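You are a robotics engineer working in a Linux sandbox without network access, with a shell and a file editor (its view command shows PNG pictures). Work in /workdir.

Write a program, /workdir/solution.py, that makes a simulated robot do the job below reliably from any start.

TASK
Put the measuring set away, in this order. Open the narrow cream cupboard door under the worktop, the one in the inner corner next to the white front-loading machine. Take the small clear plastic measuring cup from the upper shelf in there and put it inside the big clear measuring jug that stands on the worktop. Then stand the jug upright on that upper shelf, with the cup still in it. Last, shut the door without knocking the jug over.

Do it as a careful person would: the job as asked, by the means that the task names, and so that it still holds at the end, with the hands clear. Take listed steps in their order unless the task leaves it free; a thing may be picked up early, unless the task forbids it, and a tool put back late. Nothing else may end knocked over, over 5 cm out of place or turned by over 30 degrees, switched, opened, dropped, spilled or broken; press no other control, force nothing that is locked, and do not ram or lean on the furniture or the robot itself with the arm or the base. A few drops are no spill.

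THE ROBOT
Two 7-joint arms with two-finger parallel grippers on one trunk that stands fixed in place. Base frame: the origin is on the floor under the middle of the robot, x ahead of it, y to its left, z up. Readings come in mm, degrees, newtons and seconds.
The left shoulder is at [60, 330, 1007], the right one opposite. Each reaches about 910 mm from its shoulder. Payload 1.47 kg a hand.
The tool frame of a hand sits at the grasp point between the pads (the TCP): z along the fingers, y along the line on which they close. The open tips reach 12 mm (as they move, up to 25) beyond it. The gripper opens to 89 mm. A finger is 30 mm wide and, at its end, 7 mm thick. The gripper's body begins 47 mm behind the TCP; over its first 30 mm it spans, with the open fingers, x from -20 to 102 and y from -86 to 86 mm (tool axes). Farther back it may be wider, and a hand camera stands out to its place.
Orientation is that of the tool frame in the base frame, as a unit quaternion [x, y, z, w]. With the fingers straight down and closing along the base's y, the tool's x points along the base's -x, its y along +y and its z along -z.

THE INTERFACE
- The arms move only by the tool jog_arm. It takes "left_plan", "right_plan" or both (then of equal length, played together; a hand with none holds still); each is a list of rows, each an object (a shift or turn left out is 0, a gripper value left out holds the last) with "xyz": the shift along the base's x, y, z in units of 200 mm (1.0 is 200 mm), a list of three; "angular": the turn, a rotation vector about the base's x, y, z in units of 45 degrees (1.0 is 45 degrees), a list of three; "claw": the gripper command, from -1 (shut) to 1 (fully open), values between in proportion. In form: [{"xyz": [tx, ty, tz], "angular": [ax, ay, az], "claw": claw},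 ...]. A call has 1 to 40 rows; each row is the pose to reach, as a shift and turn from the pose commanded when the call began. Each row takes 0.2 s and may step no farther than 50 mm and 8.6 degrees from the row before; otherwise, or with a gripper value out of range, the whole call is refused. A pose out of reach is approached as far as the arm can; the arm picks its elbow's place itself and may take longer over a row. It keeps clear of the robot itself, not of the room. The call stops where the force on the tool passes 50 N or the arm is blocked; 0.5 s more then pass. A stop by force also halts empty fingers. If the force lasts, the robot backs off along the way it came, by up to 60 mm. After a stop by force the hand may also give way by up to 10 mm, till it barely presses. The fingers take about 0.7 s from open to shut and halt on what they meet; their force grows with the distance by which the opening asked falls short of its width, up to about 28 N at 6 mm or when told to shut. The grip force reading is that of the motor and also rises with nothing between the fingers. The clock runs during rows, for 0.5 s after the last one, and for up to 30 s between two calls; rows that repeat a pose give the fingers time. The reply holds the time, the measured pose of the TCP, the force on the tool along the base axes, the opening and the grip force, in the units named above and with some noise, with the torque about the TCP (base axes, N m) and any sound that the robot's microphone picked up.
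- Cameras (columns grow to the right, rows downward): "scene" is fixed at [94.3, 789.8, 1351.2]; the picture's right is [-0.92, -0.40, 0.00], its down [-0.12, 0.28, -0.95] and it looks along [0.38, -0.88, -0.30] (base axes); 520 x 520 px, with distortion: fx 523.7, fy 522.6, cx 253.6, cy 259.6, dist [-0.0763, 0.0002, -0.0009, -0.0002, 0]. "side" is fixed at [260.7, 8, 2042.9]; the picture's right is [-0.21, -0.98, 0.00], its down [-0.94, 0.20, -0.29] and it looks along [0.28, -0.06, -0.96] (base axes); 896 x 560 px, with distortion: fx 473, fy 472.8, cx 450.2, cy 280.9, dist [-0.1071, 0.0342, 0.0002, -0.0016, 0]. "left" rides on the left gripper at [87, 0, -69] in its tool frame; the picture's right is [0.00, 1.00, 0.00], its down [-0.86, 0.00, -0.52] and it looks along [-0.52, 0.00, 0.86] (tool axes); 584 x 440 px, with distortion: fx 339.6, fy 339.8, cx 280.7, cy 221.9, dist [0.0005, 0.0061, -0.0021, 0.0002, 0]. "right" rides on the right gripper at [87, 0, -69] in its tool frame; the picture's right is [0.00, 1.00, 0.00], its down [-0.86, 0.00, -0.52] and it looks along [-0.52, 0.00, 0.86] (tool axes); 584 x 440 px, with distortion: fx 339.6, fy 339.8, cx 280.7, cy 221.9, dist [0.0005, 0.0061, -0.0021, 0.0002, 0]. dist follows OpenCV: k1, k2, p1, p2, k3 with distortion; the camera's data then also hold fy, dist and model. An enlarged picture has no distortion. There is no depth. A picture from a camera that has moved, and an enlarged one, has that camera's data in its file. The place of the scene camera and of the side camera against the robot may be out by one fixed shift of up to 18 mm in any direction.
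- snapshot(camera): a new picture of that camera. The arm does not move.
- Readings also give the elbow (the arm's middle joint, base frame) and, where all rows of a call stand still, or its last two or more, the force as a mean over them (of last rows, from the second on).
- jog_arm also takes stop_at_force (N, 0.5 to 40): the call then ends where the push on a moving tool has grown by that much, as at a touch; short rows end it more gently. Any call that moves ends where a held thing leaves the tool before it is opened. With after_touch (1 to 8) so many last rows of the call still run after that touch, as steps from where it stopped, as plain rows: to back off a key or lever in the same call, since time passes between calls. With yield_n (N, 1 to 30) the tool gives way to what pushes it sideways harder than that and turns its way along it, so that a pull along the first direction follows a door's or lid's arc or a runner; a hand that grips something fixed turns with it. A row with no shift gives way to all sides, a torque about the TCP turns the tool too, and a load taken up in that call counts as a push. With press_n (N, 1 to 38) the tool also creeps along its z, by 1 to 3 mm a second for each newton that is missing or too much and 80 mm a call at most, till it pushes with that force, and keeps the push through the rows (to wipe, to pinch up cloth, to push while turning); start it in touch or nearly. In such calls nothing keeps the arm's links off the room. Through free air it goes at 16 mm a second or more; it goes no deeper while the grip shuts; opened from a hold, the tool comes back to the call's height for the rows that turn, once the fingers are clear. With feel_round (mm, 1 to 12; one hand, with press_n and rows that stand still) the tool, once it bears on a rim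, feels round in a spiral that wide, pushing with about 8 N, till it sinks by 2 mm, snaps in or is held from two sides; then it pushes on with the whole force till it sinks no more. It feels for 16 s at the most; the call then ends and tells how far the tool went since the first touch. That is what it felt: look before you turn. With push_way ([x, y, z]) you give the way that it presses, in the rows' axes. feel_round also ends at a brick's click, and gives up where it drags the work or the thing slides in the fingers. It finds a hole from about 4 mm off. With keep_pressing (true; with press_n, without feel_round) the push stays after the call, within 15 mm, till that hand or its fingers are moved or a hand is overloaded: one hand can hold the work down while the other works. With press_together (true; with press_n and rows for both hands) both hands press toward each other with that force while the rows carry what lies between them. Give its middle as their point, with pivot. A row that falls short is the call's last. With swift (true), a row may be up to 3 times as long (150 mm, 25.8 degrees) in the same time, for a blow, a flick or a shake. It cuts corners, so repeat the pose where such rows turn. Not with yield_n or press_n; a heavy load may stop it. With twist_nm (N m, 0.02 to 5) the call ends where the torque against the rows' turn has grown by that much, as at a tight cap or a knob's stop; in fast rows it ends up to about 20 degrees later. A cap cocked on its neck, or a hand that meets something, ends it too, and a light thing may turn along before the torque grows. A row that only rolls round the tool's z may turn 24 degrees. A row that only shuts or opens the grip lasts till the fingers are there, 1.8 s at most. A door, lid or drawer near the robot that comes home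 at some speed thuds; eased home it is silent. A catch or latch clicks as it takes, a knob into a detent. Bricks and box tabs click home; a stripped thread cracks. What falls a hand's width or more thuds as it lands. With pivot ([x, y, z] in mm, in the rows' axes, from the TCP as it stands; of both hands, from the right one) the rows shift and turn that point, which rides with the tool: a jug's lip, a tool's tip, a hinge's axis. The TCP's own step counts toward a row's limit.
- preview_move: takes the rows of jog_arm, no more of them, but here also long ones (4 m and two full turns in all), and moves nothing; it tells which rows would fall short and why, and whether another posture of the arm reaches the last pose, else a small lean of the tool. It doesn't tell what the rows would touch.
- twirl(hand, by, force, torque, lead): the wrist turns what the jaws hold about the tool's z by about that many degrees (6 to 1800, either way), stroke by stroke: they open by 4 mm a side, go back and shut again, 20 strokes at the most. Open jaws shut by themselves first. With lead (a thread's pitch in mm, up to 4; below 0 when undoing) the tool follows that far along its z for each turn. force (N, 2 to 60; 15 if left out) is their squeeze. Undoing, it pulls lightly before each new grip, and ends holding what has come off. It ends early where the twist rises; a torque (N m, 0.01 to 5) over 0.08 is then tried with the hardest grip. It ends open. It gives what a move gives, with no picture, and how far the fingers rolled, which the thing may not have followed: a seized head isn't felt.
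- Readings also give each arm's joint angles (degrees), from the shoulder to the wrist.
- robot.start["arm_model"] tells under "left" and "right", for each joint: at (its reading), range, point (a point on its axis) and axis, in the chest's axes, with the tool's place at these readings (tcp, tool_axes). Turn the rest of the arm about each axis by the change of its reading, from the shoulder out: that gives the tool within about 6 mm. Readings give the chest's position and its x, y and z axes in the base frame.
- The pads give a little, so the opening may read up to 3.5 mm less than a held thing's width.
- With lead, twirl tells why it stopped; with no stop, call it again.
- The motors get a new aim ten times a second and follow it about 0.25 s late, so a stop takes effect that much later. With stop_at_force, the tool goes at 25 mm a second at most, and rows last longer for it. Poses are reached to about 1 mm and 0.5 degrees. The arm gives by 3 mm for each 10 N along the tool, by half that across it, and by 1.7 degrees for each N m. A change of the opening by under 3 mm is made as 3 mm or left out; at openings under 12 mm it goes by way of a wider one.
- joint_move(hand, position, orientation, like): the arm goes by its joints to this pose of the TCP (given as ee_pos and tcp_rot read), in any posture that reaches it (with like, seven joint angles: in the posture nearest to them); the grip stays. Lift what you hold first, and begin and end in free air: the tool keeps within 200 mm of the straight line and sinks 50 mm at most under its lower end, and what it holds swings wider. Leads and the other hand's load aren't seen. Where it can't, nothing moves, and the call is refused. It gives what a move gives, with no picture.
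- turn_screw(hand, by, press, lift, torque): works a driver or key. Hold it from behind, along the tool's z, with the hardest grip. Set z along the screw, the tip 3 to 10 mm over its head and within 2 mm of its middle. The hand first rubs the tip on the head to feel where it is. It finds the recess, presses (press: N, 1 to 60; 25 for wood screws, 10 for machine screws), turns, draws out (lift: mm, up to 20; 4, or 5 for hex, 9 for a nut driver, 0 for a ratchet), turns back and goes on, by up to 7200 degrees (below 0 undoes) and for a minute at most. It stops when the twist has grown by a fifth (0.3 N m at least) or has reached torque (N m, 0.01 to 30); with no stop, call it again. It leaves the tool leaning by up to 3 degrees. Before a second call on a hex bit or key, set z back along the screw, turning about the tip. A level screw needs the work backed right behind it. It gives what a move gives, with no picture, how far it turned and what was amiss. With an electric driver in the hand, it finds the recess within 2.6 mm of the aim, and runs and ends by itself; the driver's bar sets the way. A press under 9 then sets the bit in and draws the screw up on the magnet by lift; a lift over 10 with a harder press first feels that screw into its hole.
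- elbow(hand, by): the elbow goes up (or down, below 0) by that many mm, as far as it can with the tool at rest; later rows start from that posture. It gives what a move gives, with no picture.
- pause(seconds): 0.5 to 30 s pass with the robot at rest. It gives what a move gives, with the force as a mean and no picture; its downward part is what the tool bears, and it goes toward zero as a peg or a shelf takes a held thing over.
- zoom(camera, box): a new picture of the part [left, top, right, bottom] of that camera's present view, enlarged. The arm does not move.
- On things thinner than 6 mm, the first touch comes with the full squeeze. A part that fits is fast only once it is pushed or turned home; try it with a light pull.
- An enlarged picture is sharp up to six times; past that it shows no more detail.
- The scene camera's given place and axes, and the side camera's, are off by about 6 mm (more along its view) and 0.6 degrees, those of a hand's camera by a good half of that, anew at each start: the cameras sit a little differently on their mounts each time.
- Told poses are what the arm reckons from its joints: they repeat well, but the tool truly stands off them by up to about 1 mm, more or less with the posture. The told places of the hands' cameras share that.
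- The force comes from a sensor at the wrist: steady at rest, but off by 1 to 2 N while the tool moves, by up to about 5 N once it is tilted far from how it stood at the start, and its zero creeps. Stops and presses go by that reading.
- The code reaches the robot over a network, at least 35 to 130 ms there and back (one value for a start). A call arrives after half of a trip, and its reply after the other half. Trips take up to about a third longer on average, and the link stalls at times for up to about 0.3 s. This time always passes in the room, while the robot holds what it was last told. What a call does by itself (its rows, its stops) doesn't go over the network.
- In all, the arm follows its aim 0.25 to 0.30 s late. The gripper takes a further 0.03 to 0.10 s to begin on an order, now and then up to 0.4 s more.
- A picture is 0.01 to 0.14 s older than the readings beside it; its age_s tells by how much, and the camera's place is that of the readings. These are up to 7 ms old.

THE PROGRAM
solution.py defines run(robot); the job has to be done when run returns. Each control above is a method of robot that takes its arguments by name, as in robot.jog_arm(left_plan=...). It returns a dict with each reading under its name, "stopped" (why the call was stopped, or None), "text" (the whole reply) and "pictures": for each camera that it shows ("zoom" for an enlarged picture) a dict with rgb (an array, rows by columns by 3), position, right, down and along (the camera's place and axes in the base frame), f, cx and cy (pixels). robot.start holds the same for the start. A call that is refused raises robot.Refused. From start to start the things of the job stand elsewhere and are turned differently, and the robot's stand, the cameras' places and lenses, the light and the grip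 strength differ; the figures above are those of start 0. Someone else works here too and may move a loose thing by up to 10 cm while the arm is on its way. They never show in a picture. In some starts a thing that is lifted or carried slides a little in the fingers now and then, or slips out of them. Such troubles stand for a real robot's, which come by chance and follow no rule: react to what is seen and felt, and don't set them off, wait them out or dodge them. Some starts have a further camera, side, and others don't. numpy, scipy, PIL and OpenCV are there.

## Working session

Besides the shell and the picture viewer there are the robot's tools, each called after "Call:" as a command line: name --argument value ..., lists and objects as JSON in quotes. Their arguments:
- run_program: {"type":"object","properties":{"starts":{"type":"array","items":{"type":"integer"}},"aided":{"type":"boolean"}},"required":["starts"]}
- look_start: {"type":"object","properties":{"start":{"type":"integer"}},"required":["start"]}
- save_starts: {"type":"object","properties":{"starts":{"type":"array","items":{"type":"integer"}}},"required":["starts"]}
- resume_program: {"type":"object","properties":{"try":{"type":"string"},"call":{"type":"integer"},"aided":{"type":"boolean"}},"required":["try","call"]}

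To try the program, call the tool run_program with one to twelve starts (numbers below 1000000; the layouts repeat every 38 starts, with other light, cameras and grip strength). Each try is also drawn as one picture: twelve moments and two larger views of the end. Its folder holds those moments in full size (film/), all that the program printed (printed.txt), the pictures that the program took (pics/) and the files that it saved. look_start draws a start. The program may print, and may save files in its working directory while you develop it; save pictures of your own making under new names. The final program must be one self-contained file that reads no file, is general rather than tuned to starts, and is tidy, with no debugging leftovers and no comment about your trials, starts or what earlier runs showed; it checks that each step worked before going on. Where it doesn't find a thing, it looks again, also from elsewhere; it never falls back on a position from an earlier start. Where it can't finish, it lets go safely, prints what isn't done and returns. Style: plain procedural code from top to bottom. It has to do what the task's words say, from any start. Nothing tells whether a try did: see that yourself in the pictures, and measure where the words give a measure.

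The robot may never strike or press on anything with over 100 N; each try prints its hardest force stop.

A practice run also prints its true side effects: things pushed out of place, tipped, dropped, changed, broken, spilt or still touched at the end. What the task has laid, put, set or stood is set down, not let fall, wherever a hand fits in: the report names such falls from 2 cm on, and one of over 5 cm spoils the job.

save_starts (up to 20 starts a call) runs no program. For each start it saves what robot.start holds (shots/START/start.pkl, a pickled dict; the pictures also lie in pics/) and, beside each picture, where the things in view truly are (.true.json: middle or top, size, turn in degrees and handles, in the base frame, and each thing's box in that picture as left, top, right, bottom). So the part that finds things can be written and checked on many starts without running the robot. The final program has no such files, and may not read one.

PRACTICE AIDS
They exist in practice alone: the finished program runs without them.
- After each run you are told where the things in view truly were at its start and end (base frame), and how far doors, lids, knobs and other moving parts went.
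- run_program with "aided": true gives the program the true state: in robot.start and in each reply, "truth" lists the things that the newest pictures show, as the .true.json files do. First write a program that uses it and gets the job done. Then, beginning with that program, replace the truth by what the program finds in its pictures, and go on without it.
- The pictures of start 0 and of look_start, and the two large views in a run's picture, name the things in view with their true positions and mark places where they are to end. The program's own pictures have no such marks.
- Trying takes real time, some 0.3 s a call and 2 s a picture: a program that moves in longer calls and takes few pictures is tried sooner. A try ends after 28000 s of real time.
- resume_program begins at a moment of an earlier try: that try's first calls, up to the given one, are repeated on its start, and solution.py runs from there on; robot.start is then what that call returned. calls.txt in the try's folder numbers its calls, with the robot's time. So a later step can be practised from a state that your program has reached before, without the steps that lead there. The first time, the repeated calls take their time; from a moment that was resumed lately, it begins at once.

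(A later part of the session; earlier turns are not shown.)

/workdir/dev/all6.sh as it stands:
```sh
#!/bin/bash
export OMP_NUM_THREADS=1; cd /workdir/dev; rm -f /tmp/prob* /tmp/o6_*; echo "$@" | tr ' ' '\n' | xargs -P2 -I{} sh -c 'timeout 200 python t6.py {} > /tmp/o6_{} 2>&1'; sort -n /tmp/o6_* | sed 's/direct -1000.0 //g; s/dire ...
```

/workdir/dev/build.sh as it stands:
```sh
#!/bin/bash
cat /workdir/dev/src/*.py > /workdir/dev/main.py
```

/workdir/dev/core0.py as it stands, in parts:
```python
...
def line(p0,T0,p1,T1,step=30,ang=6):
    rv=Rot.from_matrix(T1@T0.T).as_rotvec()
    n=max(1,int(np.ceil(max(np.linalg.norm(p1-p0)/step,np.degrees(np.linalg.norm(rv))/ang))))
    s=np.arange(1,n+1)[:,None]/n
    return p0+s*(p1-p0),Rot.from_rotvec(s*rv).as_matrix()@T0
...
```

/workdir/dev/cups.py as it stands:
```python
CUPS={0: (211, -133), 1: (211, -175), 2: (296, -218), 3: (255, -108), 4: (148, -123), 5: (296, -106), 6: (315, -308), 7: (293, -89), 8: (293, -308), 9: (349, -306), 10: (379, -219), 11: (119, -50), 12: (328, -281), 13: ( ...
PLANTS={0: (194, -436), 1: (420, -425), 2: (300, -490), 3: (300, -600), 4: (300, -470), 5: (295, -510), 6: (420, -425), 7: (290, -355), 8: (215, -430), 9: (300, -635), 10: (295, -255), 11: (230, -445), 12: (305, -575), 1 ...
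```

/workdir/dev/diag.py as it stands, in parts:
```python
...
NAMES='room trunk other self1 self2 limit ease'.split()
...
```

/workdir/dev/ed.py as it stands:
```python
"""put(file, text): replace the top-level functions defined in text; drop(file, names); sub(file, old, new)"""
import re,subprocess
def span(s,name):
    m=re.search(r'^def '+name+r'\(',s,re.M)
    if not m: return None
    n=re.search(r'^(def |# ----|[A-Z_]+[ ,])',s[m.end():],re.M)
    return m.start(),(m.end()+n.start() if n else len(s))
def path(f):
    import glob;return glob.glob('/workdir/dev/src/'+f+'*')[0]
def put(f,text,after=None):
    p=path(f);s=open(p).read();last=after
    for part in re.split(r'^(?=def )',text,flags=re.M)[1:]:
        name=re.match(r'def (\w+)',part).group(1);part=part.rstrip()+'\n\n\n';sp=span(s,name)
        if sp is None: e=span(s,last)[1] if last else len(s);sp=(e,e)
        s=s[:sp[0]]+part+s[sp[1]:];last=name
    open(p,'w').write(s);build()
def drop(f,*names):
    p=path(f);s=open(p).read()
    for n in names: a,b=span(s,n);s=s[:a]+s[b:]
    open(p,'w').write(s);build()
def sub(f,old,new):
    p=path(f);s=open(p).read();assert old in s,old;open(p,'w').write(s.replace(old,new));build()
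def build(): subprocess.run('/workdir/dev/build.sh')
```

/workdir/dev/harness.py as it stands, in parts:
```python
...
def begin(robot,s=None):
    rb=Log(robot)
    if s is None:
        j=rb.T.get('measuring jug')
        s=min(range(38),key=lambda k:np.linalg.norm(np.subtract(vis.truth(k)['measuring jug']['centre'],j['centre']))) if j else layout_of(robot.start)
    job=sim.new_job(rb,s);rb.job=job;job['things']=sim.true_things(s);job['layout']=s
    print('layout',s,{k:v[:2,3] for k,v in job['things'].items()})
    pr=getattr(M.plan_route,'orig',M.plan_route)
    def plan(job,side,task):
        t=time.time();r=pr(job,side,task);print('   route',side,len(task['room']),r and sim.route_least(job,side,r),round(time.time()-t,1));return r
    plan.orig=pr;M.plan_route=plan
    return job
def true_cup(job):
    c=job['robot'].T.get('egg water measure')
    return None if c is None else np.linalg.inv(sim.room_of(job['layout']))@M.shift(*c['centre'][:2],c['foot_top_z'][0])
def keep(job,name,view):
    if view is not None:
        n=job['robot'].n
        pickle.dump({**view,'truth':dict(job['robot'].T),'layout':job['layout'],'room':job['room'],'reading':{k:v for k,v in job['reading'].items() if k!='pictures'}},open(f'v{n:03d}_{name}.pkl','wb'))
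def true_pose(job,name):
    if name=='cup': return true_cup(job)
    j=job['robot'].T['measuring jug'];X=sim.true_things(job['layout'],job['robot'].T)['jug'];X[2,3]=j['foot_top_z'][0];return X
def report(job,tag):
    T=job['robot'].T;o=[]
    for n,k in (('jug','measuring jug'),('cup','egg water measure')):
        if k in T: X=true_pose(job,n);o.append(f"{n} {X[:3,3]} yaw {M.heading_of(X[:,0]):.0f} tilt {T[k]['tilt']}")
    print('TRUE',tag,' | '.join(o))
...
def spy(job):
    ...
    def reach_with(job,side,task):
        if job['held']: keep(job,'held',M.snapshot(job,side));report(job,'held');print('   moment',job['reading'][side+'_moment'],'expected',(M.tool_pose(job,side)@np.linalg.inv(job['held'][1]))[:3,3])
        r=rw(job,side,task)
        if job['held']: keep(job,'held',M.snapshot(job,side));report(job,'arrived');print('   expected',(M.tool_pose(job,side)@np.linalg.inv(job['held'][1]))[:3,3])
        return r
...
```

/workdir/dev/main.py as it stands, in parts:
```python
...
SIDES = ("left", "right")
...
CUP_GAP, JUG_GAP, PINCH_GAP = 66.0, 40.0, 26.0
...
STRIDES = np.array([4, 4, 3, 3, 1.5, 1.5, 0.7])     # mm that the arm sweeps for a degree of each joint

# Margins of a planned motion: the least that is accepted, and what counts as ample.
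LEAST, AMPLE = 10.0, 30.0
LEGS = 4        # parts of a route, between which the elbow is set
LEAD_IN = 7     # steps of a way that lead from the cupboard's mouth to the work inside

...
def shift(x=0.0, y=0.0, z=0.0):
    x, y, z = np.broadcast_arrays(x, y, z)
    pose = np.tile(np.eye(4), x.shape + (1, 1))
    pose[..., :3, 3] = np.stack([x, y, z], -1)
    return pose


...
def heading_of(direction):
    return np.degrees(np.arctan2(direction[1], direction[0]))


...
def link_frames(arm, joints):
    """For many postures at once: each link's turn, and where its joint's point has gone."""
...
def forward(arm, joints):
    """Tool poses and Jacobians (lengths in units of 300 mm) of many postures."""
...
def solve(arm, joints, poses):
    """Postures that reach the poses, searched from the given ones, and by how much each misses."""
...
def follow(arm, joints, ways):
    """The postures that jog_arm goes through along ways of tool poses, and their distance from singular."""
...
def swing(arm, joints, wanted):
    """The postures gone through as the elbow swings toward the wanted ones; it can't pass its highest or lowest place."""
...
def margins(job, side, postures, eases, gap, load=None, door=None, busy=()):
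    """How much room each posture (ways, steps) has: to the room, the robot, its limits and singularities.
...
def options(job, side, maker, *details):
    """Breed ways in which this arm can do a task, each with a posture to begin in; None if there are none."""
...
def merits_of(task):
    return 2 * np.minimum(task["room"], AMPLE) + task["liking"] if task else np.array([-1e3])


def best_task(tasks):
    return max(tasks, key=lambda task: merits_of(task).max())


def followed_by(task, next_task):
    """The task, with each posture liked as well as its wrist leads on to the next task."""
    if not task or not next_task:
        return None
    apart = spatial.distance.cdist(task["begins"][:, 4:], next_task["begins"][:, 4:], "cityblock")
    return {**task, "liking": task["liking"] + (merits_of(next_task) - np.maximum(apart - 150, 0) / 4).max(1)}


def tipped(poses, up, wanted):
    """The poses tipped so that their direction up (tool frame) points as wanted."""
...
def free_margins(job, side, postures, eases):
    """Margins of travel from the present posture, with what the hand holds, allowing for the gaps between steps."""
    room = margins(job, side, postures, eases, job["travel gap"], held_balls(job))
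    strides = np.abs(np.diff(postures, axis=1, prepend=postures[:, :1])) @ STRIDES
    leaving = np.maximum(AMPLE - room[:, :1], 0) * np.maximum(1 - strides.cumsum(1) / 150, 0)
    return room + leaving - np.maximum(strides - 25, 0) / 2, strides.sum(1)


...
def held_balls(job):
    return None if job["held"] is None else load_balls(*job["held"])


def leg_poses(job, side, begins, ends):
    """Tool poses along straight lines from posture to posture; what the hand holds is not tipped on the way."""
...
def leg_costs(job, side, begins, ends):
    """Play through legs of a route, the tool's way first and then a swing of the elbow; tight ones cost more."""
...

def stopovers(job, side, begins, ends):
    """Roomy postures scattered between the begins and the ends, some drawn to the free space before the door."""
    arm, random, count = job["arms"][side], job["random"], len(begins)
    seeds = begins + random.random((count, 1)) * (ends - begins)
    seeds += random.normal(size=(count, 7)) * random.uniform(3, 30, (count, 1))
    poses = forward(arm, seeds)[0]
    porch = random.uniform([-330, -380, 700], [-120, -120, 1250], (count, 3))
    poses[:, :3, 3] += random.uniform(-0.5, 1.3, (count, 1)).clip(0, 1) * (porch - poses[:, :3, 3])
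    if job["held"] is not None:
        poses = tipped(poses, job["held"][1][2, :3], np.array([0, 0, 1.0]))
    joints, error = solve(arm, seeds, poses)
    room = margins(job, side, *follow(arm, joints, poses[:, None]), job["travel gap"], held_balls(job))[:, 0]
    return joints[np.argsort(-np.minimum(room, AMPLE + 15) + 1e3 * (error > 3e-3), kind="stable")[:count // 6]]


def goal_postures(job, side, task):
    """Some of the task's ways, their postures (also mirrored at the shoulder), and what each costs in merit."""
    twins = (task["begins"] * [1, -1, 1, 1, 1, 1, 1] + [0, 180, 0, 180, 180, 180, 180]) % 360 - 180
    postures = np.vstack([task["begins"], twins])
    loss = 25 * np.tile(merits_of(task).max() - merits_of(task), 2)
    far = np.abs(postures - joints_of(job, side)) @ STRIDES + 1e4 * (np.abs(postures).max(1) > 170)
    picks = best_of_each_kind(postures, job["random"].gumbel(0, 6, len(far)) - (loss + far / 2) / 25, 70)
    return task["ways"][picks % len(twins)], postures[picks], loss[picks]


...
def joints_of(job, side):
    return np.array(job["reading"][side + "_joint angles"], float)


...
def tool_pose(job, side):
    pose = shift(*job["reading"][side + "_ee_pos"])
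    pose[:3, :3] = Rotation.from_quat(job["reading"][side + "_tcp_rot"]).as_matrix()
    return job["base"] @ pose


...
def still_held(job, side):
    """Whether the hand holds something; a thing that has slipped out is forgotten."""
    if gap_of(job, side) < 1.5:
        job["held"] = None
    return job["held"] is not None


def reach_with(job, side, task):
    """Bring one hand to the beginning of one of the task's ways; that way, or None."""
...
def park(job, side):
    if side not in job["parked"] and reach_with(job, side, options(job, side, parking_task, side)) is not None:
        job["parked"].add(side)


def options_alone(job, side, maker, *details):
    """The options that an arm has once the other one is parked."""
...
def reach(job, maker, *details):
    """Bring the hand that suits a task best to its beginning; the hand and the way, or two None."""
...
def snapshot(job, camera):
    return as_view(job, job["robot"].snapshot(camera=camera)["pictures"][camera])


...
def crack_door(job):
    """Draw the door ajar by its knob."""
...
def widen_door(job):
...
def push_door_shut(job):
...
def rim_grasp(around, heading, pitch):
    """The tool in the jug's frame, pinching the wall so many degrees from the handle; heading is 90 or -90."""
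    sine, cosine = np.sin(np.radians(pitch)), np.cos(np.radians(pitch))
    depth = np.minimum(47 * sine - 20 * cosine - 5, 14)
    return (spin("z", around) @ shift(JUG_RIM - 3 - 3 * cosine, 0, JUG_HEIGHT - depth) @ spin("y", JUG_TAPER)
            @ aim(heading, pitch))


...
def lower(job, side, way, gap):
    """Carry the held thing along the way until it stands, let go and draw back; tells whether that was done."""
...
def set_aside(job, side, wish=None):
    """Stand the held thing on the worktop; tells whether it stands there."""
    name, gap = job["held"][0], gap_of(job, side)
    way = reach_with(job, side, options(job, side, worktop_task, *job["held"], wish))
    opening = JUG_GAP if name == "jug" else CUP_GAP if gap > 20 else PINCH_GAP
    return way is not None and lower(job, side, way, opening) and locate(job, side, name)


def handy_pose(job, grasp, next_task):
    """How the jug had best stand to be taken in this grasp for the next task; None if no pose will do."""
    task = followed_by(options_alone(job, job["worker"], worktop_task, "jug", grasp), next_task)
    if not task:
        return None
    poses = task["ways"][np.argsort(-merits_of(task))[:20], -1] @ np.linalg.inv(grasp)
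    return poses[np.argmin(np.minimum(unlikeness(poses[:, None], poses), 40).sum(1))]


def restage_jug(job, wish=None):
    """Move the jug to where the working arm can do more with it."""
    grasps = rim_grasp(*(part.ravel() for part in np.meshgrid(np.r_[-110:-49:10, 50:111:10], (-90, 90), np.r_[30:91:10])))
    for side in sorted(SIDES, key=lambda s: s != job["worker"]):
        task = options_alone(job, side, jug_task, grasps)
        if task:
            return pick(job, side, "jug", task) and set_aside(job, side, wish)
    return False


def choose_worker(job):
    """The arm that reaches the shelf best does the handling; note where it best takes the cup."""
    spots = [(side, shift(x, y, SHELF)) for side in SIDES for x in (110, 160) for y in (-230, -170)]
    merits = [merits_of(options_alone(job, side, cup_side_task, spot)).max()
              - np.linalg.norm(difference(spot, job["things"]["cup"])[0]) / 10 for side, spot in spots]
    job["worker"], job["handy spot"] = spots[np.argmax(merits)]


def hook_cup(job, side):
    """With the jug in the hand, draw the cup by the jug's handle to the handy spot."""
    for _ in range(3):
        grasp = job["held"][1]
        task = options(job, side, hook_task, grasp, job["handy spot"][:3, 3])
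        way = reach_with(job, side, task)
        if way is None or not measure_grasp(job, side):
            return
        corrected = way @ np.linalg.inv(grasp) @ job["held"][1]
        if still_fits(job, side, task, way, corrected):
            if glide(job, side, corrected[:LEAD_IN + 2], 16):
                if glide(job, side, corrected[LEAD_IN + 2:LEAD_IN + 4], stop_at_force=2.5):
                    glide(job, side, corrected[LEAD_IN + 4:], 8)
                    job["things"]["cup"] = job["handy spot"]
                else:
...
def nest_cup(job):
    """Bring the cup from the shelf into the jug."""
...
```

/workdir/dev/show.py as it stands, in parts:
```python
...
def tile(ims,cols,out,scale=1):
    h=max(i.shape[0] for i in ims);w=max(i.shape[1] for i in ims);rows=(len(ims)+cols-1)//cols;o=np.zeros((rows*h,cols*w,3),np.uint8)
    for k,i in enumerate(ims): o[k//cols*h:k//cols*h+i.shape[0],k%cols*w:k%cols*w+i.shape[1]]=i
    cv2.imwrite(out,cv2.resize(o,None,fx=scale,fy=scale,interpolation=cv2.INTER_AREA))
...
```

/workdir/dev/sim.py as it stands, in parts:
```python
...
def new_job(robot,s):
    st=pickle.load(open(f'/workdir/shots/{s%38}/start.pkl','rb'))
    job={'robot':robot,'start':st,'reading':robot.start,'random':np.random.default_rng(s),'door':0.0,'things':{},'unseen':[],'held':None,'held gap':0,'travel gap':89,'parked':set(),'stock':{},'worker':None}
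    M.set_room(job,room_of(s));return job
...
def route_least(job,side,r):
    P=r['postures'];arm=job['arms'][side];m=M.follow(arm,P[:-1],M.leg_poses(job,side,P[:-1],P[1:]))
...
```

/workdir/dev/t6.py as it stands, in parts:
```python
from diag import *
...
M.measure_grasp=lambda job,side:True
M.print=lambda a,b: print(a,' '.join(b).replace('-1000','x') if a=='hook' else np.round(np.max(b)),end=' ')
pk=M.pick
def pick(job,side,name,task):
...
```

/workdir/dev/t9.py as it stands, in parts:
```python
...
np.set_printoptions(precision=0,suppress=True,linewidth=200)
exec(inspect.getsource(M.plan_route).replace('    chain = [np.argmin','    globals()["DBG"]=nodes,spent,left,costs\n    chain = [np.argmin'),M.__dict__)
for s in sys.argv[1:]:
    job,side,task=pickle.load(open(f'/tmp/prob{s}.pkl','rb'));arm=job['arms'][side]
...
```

```bash
cd /workdir/dev; export OMP_NUM_THREADS=1; cat >> t9.py <<'E'
    k=(task['begins'][:,4:]>0)@[1,2,4]
    for i in np.unique(k): j=np.argmax(np.where(k==i,M.merits_of(task),-1e3));print('   kind',i,(k==i).sum(),round(task['room'][k==i].max()),task['begins'][j],((nodes[:70,4:]>0)@[1,2,4]==i).sum())
E
sed -i 's/\[\[0,5\]\]/[[0]]/; s/^    print(. leads tcp.*//' t9.py; python t9.py 14 5 18 7
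```

```text
14 [ 34. -27. -36. 135.  -4.  10.  -8.] [ 119. -312. 1158.] False 1571 941 399 shoulder [-279. -667. 1007.]
   273 [ 28. -26.  25. 132.  47.  17. -35.] [ 27. -26.  23. 132. 128. -54. -86.] [-362. -147. 1176.] [-126. -343. 1131.] miss 937  61
   kind 1 399 27 [ 60.  61. -10. 107. 110. -52. -11.] 20
   kind 3 151 27 [-81. -88. 124. 114. 137.   1. -28.] 14
   kind 5 771 27 [-77. -77. 131. 138.  54.  -8.  60.] 21
   kind 7 156 27 [-73. -87. 120. 128.  42.  20.  80.] 15
5 [ 37. -33. -43. 129.  39.  50. -86.] [  78. -374. 1160.] True 971 559 264 shoulder [-229. -717. 1007.]
   0 [109.  52. -94. 102.  60.  26. -14.] [109.  52. -94. 102.  60.  26. -14.] [ -94.  -59. 1156.] [ -94.  -59. 1156.] miss 0  56
   kind 1 93 19 [ 93.  91. -55.  92. 157. -26. -56.] 19
   kind 5 536 27 [ 99.  99. -59. 109.  52.  -9.  51.] 29
   kind 7 98 26 [102. 103. -64. 108.  51.   1.  58.] 22
18 [ 35. -29. -38. 132.  48.  22. -70.] [ 151. -365. 1164.] True 1471 916 438 shoulder [-229. -717. 1007.]
   0 [111. -22. -34. 156.  81. -63. -44.] [111. -22. -34. 156.  81. -63. -44.] [-179. -317. 1039.] [-179. -317. 1039.] miss 0  61
   kind 1 178 20 [ 87.  91. -51.  80. 163. -55. -45.] 70
7 [ 59. -35. -50. 130.  23.  28. -65.] [  24. -253. 1160.] True 1471 780 478 shoulder [-279. -667. 1007.]
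   0 [-25. -45.  71. 145.  44.   3.   0.] [-25. -45.  71. 145.  44.   3.   0.] [-219. -165. 1059.] [-219. -165. 1059.] miss 0  61
   kind 1 35 30 [ 51.  64.  -7. 114.  57. -72.  -1.] 16
   kind 3 1 10 [114. 103. -65. 107. 166.   2. -60.] 1
   kind 5 898 35 [ 91.  85. -44. 127.  53. -36.  45.] 33
   kind 7 67 28 [106. 104. -61. 117.  56.   3.  57.] 20
```

```bash
cd /workdir/dev; export OMP_NUM_THREADS=1; mkdir -p /tmp/bench; cp /tmp/prob* /tmp/bench/; cat > t8.py <<'E'
from diag import *
import sys,glob
src=inspect.getsource(M.plan_route)
for e in sys.argv[1:]: a,b=e.split('=>');assert a in src,a;src=src.replace(a,b)
exec(src,M.__dict__);out=[]
for fn in sorted(glob.glob('/tmp/bench/*.pkl')):
    job,side,task=pickle.load(open(fn,'rb'));o=[]
    for k in range(3):
        t=time.time();r=M.plan_route(job,side,task);o.append(f"{r and min(route_least(job,side,r)[0])}/{time.time()-t:.0f}")
    out.append(fn[15:-4]+': '+' '.join(o))
print(' | '.join(out))
E
python - <<'E'
from ed import *
put('20','''
def next_legs(nodes, costs, spent, left, start):
    """Untried legs that may join the two nets, or add a posture to one; short ones first, least tried ends first."""
    apart = spatial.distance.cdist(nodes * SPACING, nodes * SPACING, "cityblock")
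    reached, leads = np.isfinite(spent), np.isfinite(left)
    behind = np.where(reached, spent, (spent + apart).min(1))[:, None]
    ahead = np.where(leads, left, (left + apart).min(1))
    hopeful = (costs == 0) & (apart > 0) & (behind + apart / 2 + ahead + 150 < left[start])
    hopeful[:start] = False
    delay = apart + 12 * (np.isinf(costs).sum(1)[:, None] + np.isinf(costs).sum(0))
    legs = [(start, 0)]
    for kind, haste in ((np.outer(reached, leads), 1), (np.outer(reached, ~reached), 0), (np.outer(~leads, leads), 0)):
        delays = np.where(hopeful & kind, delay + haste * np.isfinite(left[start]) * (behind + ahead) / 2, np.inf)
        pairs = {*enumerate(delays.argmin(1)), *zip(delays.argmin(0), range(len(nodes)))}
        legs += [pair for pair in sorted(pairs, key=lambda pair: delays[pair])[:90] if delays[pair] < np.inf]
    return np.transpose(legs)


def plan_route(job, side, task):
    """Grow nets of legs from here and from the task's beginnings until they meet; a way and the postures up to it."""
    ways, goals, loss = goal_postures(job, side, task)
    random, start = job["random"], len(goals)
    nodes, costs, patience = np.vstack([goals, joints_of(job, side)]), np.zeros((start + 1, start + 1)), 0
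    ideal = (np.abs(goals - nodes[start]) @ STRIDES + loss).min()
    for attempt in range(30):
        spent, before = csgraph.dijkstra(costs, indices=start, return_predecessors=True)
        left = (csgraph.dijkstra(costs.T, indices=np.arange(start)) + loss[:, None]).min(0)
        if left[start] < 1.2 * ideal + 450 + 40 * patience ** 2:
            break
        patience += np.isfinite(left[start])
        if attempt:
            fresh = stopovers(job, side, *(random.choice(nodes[np.isfinite(net)], 300) for net in (spent, left)))
            nodes, costs = np.vstack([nodes, fresh]), np.pad(costs, (0, len(fresh)))
            spent, left = (np.append(net, np.full(len(fresh), np.inf)) for net in (spent, left))
        a, b = next_legs(nodes, costs, spent, left, start)
        costs[a, b] = leg_costs(job, side, nodes[a], nodes[b])
    chain = [np.argmin(spent[:start] + loss)]
    while before[chain[0]] >= 0:
        chain.insert(0, before[chain[0]])
    return {"way": ways[chain[-1]], "postures": nodes[chain]} if chain[0] == start else None
''',after='goal_postures')
sub('10','LEGS = 4        # parts of a route, between which the elbow is set\n','')
sub('10','# Margins of a planned','SPACING = np.array([3, 4, 2, 3, 2, 4, 2])           # how much each joint counts in telling postures apart\n\n# Margins of a planned')
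sub('10','joint\n\nSPACING','joint\nSPACING')
E
python t8.py
```

```text
14: None/7 None/7 None/7 | 18: 28/4 13/7 14/4 | 5: 27/3 None/7 None/7 | 7: 26/2 None/7 None/7
```

```bash
cd /workdir/dev; export OMP_NUM_THREADS=1; cat > t11.py <<'E'
from diag import *
import sys,cv2,show
exec(inspect.getsource(M.plan_route).replace('    chain = [np.argmin','    globals()["DBG"]=nodes,spent,left,costs\n    chain = [np.argmin'),M.__dict__)
ims=[]
for s in sys.argv[1:]:
    job,side,task=pickle.load(open(f'/tmp/bench/prob{s}.pkl','rb'));arm=job['arms'][side]
    r=M.plan_route(job,side,task);nodes,spent,left,costs=M.DBG;R,L=np.isfinite(spent),np.isfinite(left)
    X=M.forward(arm,nodes)[0];P=M.link_frames(arm,nodes)[1];sh,e,w=(P[i].reshape(-1,3) for i in (0,3,5));n=(w-sh)/np.linalg.norm(w-sh,axis=1)[:,None]
    up=np.array([0,0,1.])-n[:,2:]*n;l=np.cross(up,n);phi=np.degrees(np.arctan2(((e-sh)*l).sum(1),((e-sh)*up).sum(1)))
    yaw=(M.heading_of(X[:,:3,2].T)-M.heading_of(n.T)+180)%360-180
    for a,b,t in ((nodes[:,4],nodes[:,5]*1.5,'J5,J6'),(yaw*1.5,phi*1.5,'relyaw,phi'),(phi*1.5,(X[:,2,3]-1100)/3,'phi,z')):
        im=np.full((400,400,3),255,np.uint8);cv2.line(im,(200,0),(200,400),(200,200,200));cv2.line(im,(0,200),(400,200),(200,200,200));cv2.putText(im,s+' '+t,(5,15),0,.5,0)
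        for i in range(len(nodes)): cv2.circle(im,(int(200+a[i]),int(200-b[i])),5 if i==70 else 3 if i<70 else 1,(0,160,0) if R[i] else (0,0,255) if L[i] else (180,180,180),-1)
        ims.append(im)
show.tile(ims,3,'m1.png')
E
python t11.py 14 7
```

```text
(no output)
```

View /workdir/dev/m1.png

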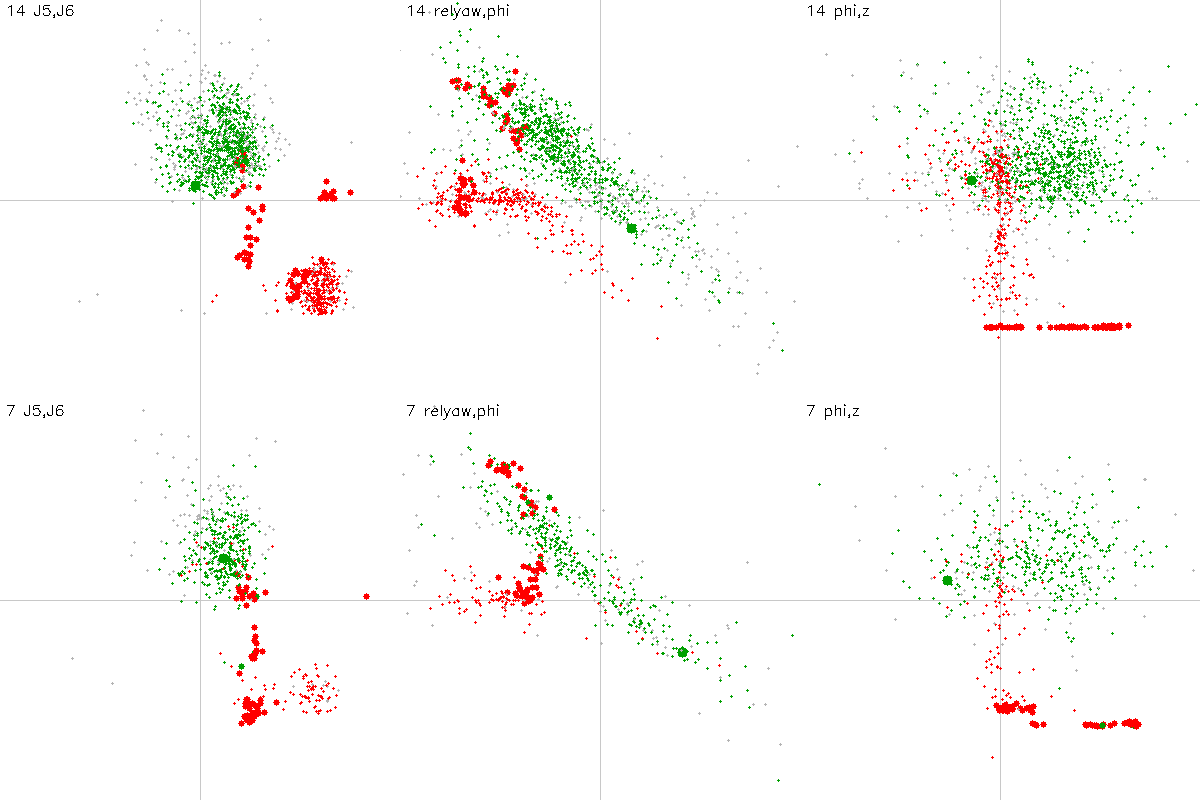

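```bash
cd /workdir/dev; export OMP_NUM_THREADS=1; python - <<'E'
from ed import *
put('20','''
def stopovers(job, side, begins, ends):
    """Free postures scattered between the begins and the ends, some drawn to the space before the door."""
    arm, random, count = job["arms"][side], job["random"], len(begins)
    seeds = begins + random.beta(0.7, 0.4, (count, 1)) * (ends - begins)
    seeds += random.normal(size=(count, 7)) * random.uniform(2, 25, (count, 1))
    poses = forward(arm, seeds)[0]
    porch = random.uniform([-330, -380, 700], [-120, -120, 1200], (count, 3))
    poses[:, :3, 3] += random.uniform(-0.3, 1.2, (count, 1)).clip(0, 1) * (porch - poses[:, :3, 3])
    if job["held"] is not None:
        poses = tipped(poses, job["held"][1][2, :3], np.array([0, 0, 1.0]))
    joints, error = solve(arm, seeds, poses)
    room = margins(job, side, *follow(arm, joints, poses[:, None]), job["travel gap"], held_balls(job))[:, 0]
    return joints[(error < 3e-3) & (room > random.uniform(LEAST + 4, AMPLE + 10, count))][:60]
''')
sub('20','leaving = np.maximum(AMPLE - room[:, :1], 0)','leaving = np.maximum(LEAST + 5 - room[:, :1], 0)')
sub('20','''            fresh = stopovers(job, side, *(random.choice(nodes[np.isfinite(net)], 300) for net in (spent, left)))
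''','''            ends = random.permutation(np.vstack([random.choice(part, 150) for part in (goals, nodes[np.isfinite(left)])]))
            fresh = stopovers(job, side, random.choice(nodes[np.isfinite(spent)], len(ends)), ends)
''')
E
python t8.py
```

```text
14: 22/3 None/8 None/7 | 18: None/7 20/5 24/7 | 5: 11/3 20/4 22/3 | 7: 12/3 21/3 10/7
```

```bash
cd /workdir/dev; export OMP_NUM_THREADS=1; cat > t9.py <<'E'
from diag import *
import sys
np.set_printoptions(precision=0,suppress=True,linewidth=200)
exec(inspect.getsource(M.plan_route).replace('    chain = [np.argmin','    globals()["DBG"]=nodes,spent,left,costs\n    chain = [np.argmin'),M.__dict__)
for s in sys.argv[1:]:
    job,side,task=pickle.load(open(f'/tmp/bench/prob{s}.pkl','rb'));arm=job['arms'][side]
    for k in range(4):
        if not M.plan_route(job,side,task): break
    nodes,spent,left,costs=M.DBG;R,L=np.isfinite(spent),np.isfinite(left)
    print(s,k,len(nodes),R.sum(),L.sum())
    X=M.forward(arm,nodes)[0]
    d=M.spatial.distance.cdist(nodes*M.SPACING,nodes*M.SPACING,'cityblock');d[~R]=1e9;d[:,~L|(nodes[:,4]>80)]=1e9
    for k in np.argsort(d,axis=None)[[0,3,10,30,60]]:
        a,b=np.unravel_index(k,d.shape);P=nodes[[a,b]];m=M.follow(arm,P[:-1],M.leg_poses(job,side,P[:-1],P[1:]))
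        p,e=(np.concatenate(x,1) for x in zip(m,M.swing(arm,m[0][:,-1],P[1:])));c,room=M.parts(job,side,p,e,job['travel gap'],M.held_balls(job))
        print('  ',round(d[a,b]),costs[a,b],P[0],P[1],X[a,:3,3],X[b,:3,3],'miss',round(np.abs(p[0,-1]-P[1])@M.STRIDES),' '.join(f'{NAMES[j]}={c[j,0].min():.0f}' for j in range(7) if c[j,0].min()<25),room[0].min(0).argmin())
E
python t9.py 14 18
```

```text
14 1 1811 706 635
   343 0.0 [-27. -60.  88. 160.  41.   6.  44.] [-73. -66. 116. 139.  44.  -4.  52.] [-184. -251.  933.] [ -57. -199.  821.] miss 0 room=23 trunk=-0 58
   415 inf [-25. -54.  76. 163.  27.   2.  45.] [-73. -66. 116. 139.  44.  -4.  52.] [-152. -264.  961.] [ -57. -199.  821.] miss 0 room=4 trunk=11 60
   434 0.0 [ 15. -20.  41. 143.  32.  -4. -10.] [ 23.  13.  18. 154.  37. -50.  -8.] [-336. -136. 1087.] [-108. -203.  898.] miss 943 room=-55 ease=-4 56
   464 inf [ -0. -86.  98. 156.  49.  39.  63.] [-73. -88. 120. 129.  45.  20.  78.] [-322. -303.  877.] [ -32. -251.  720.] miss 0 room=24 trunk=-26 58
   495 0.0 [-26. -35.  81. 131.   5.   5.  41.] [-73. -66. 116. 139.  44.  -4.  52.] [-399.  -92. 1065.] [ -57. -199.  821.] miss 0 room=-67 trunk=13 58
18 0 1806 590 593
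   690 0.0 [ 58.  14. -38.  98.  57.   8. -46.] [110.  23. -40. 148.  78. -47.  -5.] [  63.  -75. 1178.] [-168. -271.  918.] miss 548 room=-46 ease=-131 56
   790 0.0 [ 56. -37. -15. 155.  40.  -5. -43.] [110.  23. -40. 148.  78. -47.  -5.] [-145. -264. 1118.] [-168. -271.  918.] miss 0 room=14 ease=19 61
   893 inf [ 27. -36.  19. 156.  40.  -7. -21.] [110.  23. -40. 148.  78. -47.  -5.] [-157. -268. 1117.] [-168. -271.  918.] miss 629 room=14 ease=15 61
   967 0.0 [ 50. -22. -25. 134.  69.  38. -92.] [110.  23. -40. 148.  78. -47.  -5.] [-136. -219. 1119.] [-168. -271.  918.] miss 1022 room=-8 limit=-250 61
   1016 0.0 [ 15.  -9.  -7. 105.  19.  19. -17.] [110.  23. -40. 148.  78. -47.  -5.] [ 138. -227. 1301.] [-168. -271.  918.] miss 1113 room=-28 ease=-220 56
```

```bash
cd /workdir/dev; export OMP_NUM_THREADS=1; python - <<'E'
from ed import *
drop('20','followed_by','best_task')
drop('70','handy_pose')
put('20','''
def plan_route(job, side, task):
    """Grow nets of legs from here and from the task's beginnings until they meet; a way and the postures up to it."""
    ways, goals, loss = goal_postures(job, side, task)
    random, start = job["random"], len(goals)
    nodes = np.vstack([goals, joints_of(job, side), trodden_postures(job, side)])
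    costs, patience = np.zeros((len(nodes), len(nodes))), 0
    ideal = (np.abs(goals - nodes[start]) @ STRIDES + loss).min()
    for attempt in range(30):
        spent, before = csgraph.dijkstra(costs, indices=start, return_predecessors=True)
        left = (csgraph.dijkstra(costs.T, indices=np.arange(start)) + loss[:, None]).min(0)
        if left[start] < 1.2 * ideal + 450 + 40 * patience ** 2:
            break
        patience += np.isfinite(left[start])
        if attempt:
            ends = random.permutation(np.vstack([random.choice(part, 150) for part in (goals, nodes[np.isfinite(left)])]))
            fresh = stopovers(job, side, random.choice(nodes[np.isfinite(spent)], len(ends)), ends)
            nodes, costs = np.vstack([nodes, fresh]), np.pad(costs, (0, len(fresh)))
            spent, left = (np.append(net, np.full(len(fresh), np.inf)) for net in (spent, left))
        a, b = next_legs(nodes, costs, spent, left, start)
        costs[a, b] = leg_costs(job, side, nodes[a], nodes[b])
    chain = [np.argmin(spent[:start] + loss)]
    while before[chain[0]] >= 0:
        chain.insert(0, before[chain[0]])
    if chain[0] != start:
        return None
    job["trodden"][side].extend(nodes[chain])
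    return {"way": ways[chain[-1]], "postures": nodes[chain]}
''')
put('20','''
def trodden_postures(job, side):
    """The postures of earlier routes in which what the hand holds is about upright."""
    postures = np.array(job["trodden"][side])
    if job["held"] is None:
        return postures
    return postures[forward(job["arms"][side], postures)[0][:, 2, :3] @ job["held"][1][2, :3] > 0.92]
''',after='stopovers')
put('70','''
def leading_on(job, task, grasp, next_task):
    """The task of taking the jug, cut down to postures from which a route leads on to the next one; or None."""
    if not task:
        return None
    side = job["worker"]
    apart = spatial.distance.cdist(task["begins"][:, 4:], next_task["begins"][:, 4:], "cityblock")
    merits = merits_of(task) + (merits_of(next_task) - np.maximum(apart - 150, 0) / 4).max(1)
    for _ in range(2):
        posture = task["begins"][np.argmax(merits)]
        alike = np.abs(task["begins"] - posture)[:, 3:].max(1) < 25
        holding = {**job, "held": ("jug", grasp), "travel gap": 10,
                   "things": {name: pose for name, pose in job["things"].items() if name != "jug"},
                   "reading": {**job["reading"], side + "_joint angles": posture}}
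        if merits.max() > -1e3 and plan_route(holding, side, next_task):
            return {**task, **{key: task[key][alike] for key in ("ways", "liking", "begins", "room")}}
        merits[alike] = -1e3
    return None


def take_jug_for(job, choices):
    """Take the jug for one of the choices (grasps, task); tells whether it is held. It may be turned round instead."""
    side = job["worker"]
    choices = sorted(choices, key=lambda choice: -merits_of(choice[1]).max())
    good = [choice for choice in choices if choice[1]["room"].max() > 0.7 * min(choices[0][1]["room"].max(), AMPLE)]
    for grasps, task in choices if job["restaged"] > 1 else good:
        take = leading_on(job, options(job, side, jug_task, grasps), grasps[0], task)
        if take:
            return pick(job, side, "jug", take)
    for grasps, task in choices:
        take = leading_on(job, options(job, side, worktop_task, "jug", grasps[0]), grasps[0], task)
        if take:
            restage_jug(job, take["ways"][np.argmax(merits_of(take)), -1] @ np.linalg.inv(grasps[0]))
            break
    return False


def draw_cup_near(job):
    """Borrow the jug to draw the cup to where the fingers get round it, and put the jug back."""
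    side, choices = job["worker"], []
    for around, pitch in ((95, 36), (85, 30), (80, 25), (105, 25)):
        for grasp in rim_grasp(np.array([-around, around]), np.array([90, -90]), pitch):
            task = options(job, side, hook_task, grasp, job["handy spot"][:3, 3])
            choices += [(grasp[None], task)] if task else []
        if any(task["room"].max() > 0.8 * AMPLE for _, task in choices):
            break
    print("hook", [f"{task['room'].max():.0f}" for _, task in choices])
    if choices and take_jug_for(job, choices):
        hook_cup(job, side)
        if still_held(job, side):
            set_aside(job, side)
    return bool(choices)
''',after='restage_jug')
put('70','''
def restage_jug(job, wish=None):
    """Move the jug to where the working arm can do more with it."""
    grasps = rim_grasp(*(part.ravel() for part in np.meshgrid(np.r_[-110:-49:10, 50:111:10], (-90, 90), np.r_[30:91:10])))
    for side in sorted(SIDES, key=lambda s: s != job["worker"]):
        task = options_alone(job, side, jug_task, grasps)
        if task:
            job["restaged"] += pick(job, side, "jug", task) and set_aside(job, side, wish)
            break
    if job["held"] is None:
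        park(job, SIDES[job["worker"] == "left"])


def shelve_jug(job):
    """Stand the jug on the upper shelf."""
    side, choices = job["worker"], []
    for heading, pitch in ((-90, 42), (90, 42), (-90, 32), (90, 32)):
        grasps = rim_grasp(np.r_[-heading, -105:-49:5, 50:106:5], heading, pitch)
        task = options(job, side, shelf_task, grasps[0])
        choices += [(grasps, {**task, "liking": task["liking"] + pitch / 2})] if task else []
    print("shelf", [f"{task['room'].max():.0f}" for _, task in choices])
    for _ in range(6 if choices else 0):
        if job["held"] is not None or not know(job, "jug"):
            return False
        if take_jug_for(job, choices):
            way = reach_with(job, side, options(job, side, shelf_task, job["held"][1]))
            if way is not None and lower(job, side, way, JUG_GAP):
                return locate(job, side, "jug")
            if still_held(job, side):
                set_aside(job, side)
    return False
''')
sub('70','''    job["worker"], job["handy spot"] = spots[np.argmax(merits)]
''','''    job["worker"], job["handy spot"] = spots[np.argmax(merits)]
    park(job, SIDES[job["worker"] == "left"])
''')
t=open('sim.py').read().replace("'worker':None}","'worker':None,'restaged':0,'trodden':{h:[robot.start[h+'_joint angles']] for h in M.SIDES}}");open('sim.py','w').write(t)
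E
sed -i "s/if a=='hook' else/if a!='direct' else/" t6.py;  ./all6.sh 5 6 7 8 14 16 18 32 0 1 3 13
```

```text
0 True 188 30 60 |Rcup 38 40 |Rjug 30 31 |Rcup 46 27 shelf 27 27 31 |Rjug 29 16 
1 False 30 22 60 |Rcup 30 None None 
3 True 159 25 58 direct 55 |Rcup 43 40 |Rjug 26 33 |Rcup 36 28 shelf 27 27 15 |Rjug 35 29 
5 True 220 46 54 hook 15 19 23 23 21 22 25 22 23 |Rjug 32 22 30 |Rcup 39 38 |Rcup 40 16 shelf 27 27 31 |Rjug 32 28 
6 True 215 58 60 hook 11 17 14 22 |Rjug 43 31 hook 13 17 14 30 |Rjug 25 30 33 |Rcup 40 44 |Rcup 32 25 shelf 27 27 36 |Rjug 41 29 
7 True 248 47 65 hook 19 21 25 33 34 |Rjug 38 30 hook 20 21 27 33 35 |Rjug 29 39 30 |Rcup 33 33 |Rcup 34 25 shelf 27 27 33 |Rjug 36 46 
8 True 306 80 71 hook 11 16 21 18 21 20 |Rjug 36 33 hook 12 20 23 21 21 18 |Rjug 33 18 13 |Rcup 38 30 |Rcup 34 21 shelf 27 27 16 |Rjug 38 18 
13 True 232 65 61 hook 21 22 35 39 24 |Ljug 52 16 19 |Lcup 33 40 |Lcup 30 28 shelf 27 27 None 20 |Ljug 45 None 21 
14 True 236 55 50 hook 23 22 31 13 None 12 |Rjug 57 25 24 |Rcup 35 39 |Rcup 28 22 shelf 27 27 31 |Rjug 30 29 
16 True 265 65 68 hook 23 20 22 12 21 19 10 |Rjug 34 28 hook 23 20 22 14 22 20 32 |Rjug 34 32 30 |Rcup 29 34 |Rcup 31 22 shelf 27 27 33 |Rjug 41 35 
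18 True 278 63 62 hook 23 21 31 12 32 |Rjug 42 34 hook 23 22 31 13 16 |Rjug 27 16 20 |Rcup 33 41 |Rcup 30 26 shelf 27 27 15 |Rjug 41 34 
32 True 235 71 63 hook 17 22 16 14 18 |Rjug 45 31 hook 17 22 17 16 17 |Rjug 30 17 17 |Rcup 36 35 |Rcup 37 21 shelf 27 27 11 |Rjug 28 18 
```

```bash
cd /workdir/dev; export OMP_NUM_THREADS=1; cp /tmp/prob1.pkl /tmp/prob13.pkl /tmp/bench/; sed -i 's/~L|(nodes\[:,4\]>80)/~L/; s/\[\[0,3,10,30,60\]\]/[[0,10]]/' t9.py; cat >> t9.py <<'E'
    k=(task['begins'][:,4:]>0)@[1,2,4];print(nodes[70],nodes[R].min(0),nodes[R].max(0),X[R,:3,3].max(0))
    for i in np.unique(k): j=np.argmax(np.where(k==i,M.merits_of(task),-1e3));print('   kind',i,(k==i).sum(),round(M.merits_of(task)[j]),task['begins'][j],((nodes[:70,4:]>0)@[1,2,4]==i).sum())
E
python t9.py 1
```

```text
1 0 1812 164 968
   754 0.0 [ 157.   56. -109.  158. -156.    1. -145.] [ 157.   51. -114.  158.   30.   -3.   23.] [-154. -320.  920.] [-155. -229. 1051.] miss 1627 room=-49 trunk=-65 self2=-75 limit=-526 ease=-414 29
   809 0.0 [ 157.   56. -109.  158. -156.    1. -145.] [ 135.   53. -113.  153.   27.    1.   26.] [-154. -320.  920.] [ -25. -266. 1068.] miss 1666 room=9 trunk=-63 self2=-77 limit=-518 ease=-429 27
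[  90.   67.  -42.  137. -149.   48. -135.] [  21.   32. -145.   52. -164.  -85. -162.] [ 157.  106.  -42.  168. -110.   48.  -78.] [ 287.  -20. 1320.]
   kind 0 9 49 [-104.   38.  108.  147.  -20.  -10.  -23.] 3
   kind 1 104 50 [-113.  -28.  141.   98.  122.  -59.  -70.] 10
   kind 2 40 42 [-96.  76. 103. 136. -47.  25. -27.] 5
   kind 3 152 51 [  73.   77. -116.  138.  128.  116.  -94.] 12
   kind 4 85 49 [-38.   8.  21. 122. -92. -48.  58.] 7
   kind 5 33 49 [-76.  64. 107. 107. 139. -34. 159.] 7
   kind 6 167 51 [-110.   33.  127.  140. -112.   38.  102.] 15
   kind 7 127 50 [-67. -59.  79. 139.  40.   8.  22.] 11
```

```bash
cd /workdir/dev; export OMP_NUM_THREADS=1; python - <<'E'
from ed import *
put('70','''
def leading_on(job, task, held, next_task):
    """The task of taking a thing, cut down to postures from which a route leads on to the next one; or None."""
    if not task or not next_task:
        return None
    side, others = job["worker"], {name: pose for name, pose in job["things"].items() if name != held[0]}
    apart = spatial.distance.cdist(task["begins"][:, 4:], next_task["begins"][:, 4:], "cityblock")
    merits = merits_of(task) + (merits_of(next_task) - np.maximum(apart - 100, 0) / 4).max(1)
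    for _ in range(3):
        posture = task["begins"][np.argmax(merits)]
        alike = np.abs(task["begins"] - posture)[:, 3:].max(1) < 25
        holding = {**job, "held": held, "travel gap": 20, "things": others,
                   "reading": {**job["reading"], side + "_joint angles": posture}}
        if merits.max() > -1e3 and plan_route(holding, side, next_task):
            return {**task, **{key: task[key][alike] for key in ("ways", "liking", "begins", "room")}}
        merits[alike] = -1e3
    return None


def fetch_cup(job):
    """Take the cup from the shelf and stand it on the worktop; False if it is out of all reach."""
    side, cup = job["worker"], job["things"]["cup"]
    task = options(job, side, cup_side_task, cup)
    print("direct", merits_of(task).max())
    if merits_of(task).max() < 2.4 * LEAST and draw_cup_near(job):
        return True
    if not task:
        return False
    held = "cup", np.linalg.inv(cup) @ task["ways"][np.argmax(task["room"]), -1]
    if pick(job, side, "cup", leading_on(job, task, held, options(job, side, worktop_task, *held))):
        set_aside(job, side)
    return True
''')
sub('70','grasps), grasps[0], task)','grasps), ("jug", grasps[0]), task)')
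sub('70','grasps[0]), grasps[0], task)','grasps[0]), ("jug", grasps[0]), task)')
E
cat >> harness.py <<'E'
SIZE={'jug':(72,125),'cup':(38,70)}
def fresh(job,side,name,tag):
    key={'jug':'measuring jug','cup':'egg water measure'}[name];old=job['robot'].T.pop(key,None)
    v=M.snapshot(job,side);v['belief']={k:x.copy() for k,x in job['things'].items()};v['held']=job['held'];v['side']=side;v['door']=job['door'];keep(job,tag,v)
    if key not in job['robot'].T: print('NOT IN VIEW',name);return False
    report(job,tag);return True
def a_locate(job,side,name):
    if not fresh(job,side,name,name+'near'): job['things'].pop(name);return False
    X=true_pose(job,name)
    if job['robot'].T[{'jug':'measuring jug','cup':'egg water measure'}[name]]['tilt']>20: print('EVENT tipped',name);raise KeyError('tipped')
    if name=='cup': X=M.shift(*X[:3,3])
    d=np.linalg.norm(X[:3,3]-job['things'][name][:3,3])
    if d>12: print('EVENT moved',name,round(d))
    job['things'][name]=X;return True
def a_know(job,name):
    if name in job['things']: return True
    print('EVENT lost',name);return False
def a_grasp(job,side):
    fresh(job,side,'jug','inhand');return True
def aid(job):
    M.locate,M.know,M.measure_grasp=a_locate,a_know,a_grasp
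    lw=getattr(M.lower,'orig',M.lower)
    def lower(job,side,way,gap):
        name=job['held'][0];fresh(job,side,name,'held'+name);print('   expected',(M.tool_pose(job,side)@np.linalg.inv(job['held'][1]))[:3,3]);return lw(job,side,way,gap)
    lower.orig=lw;M.lower=lower
    sh=getattr(M.still_held,'orig',M.still_held)
    def still_held(job,side):
        h=job['held'];r=sh(job,side)
        if h and not r: print('EVENT slipped',h[0]);fresh(job,side,h[0],'slipped')
        return r
    still_held.orig=sh;M.still_held=still_held
E
cat > ../solution.py <<'E'
import sys;sys.path.insert(0,'/workdir/dev')
from harness import *
from cups import *
def run(robot):
    job=begin(robot);s=job['layout']
    job['things'].update(plant=M.shift(*PLANTS[s],936),cup=M.shift(*CUPS[s],533))
    aid(job)
    print('crack',M.crack_door(job),job['door'])
    print('widen',M.widen_door(job),job['door'])
    try: print('RESULT',M.nest_cup(job) and M.shelve_jug(job) and M.push_door_shut(job))
    except KeyError as e: print('RESULT KEYERROR',e)
    print(' '*3000)
E
cp ../solution.py s_handle.py; ./all6.sh 1 11
```

```text
1 True 126 21 60 41 |Rcup 41 30 |Rcup 31 30 shelf 27 27 30 |Rjug 37 32 
11 True 222 39 63 hook 46 46 28 |Rjug 51 28 26 21 |Rcup 37 35 |Rcup 34 23 shelf 27 27 14 |Rjug 39 20 
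```

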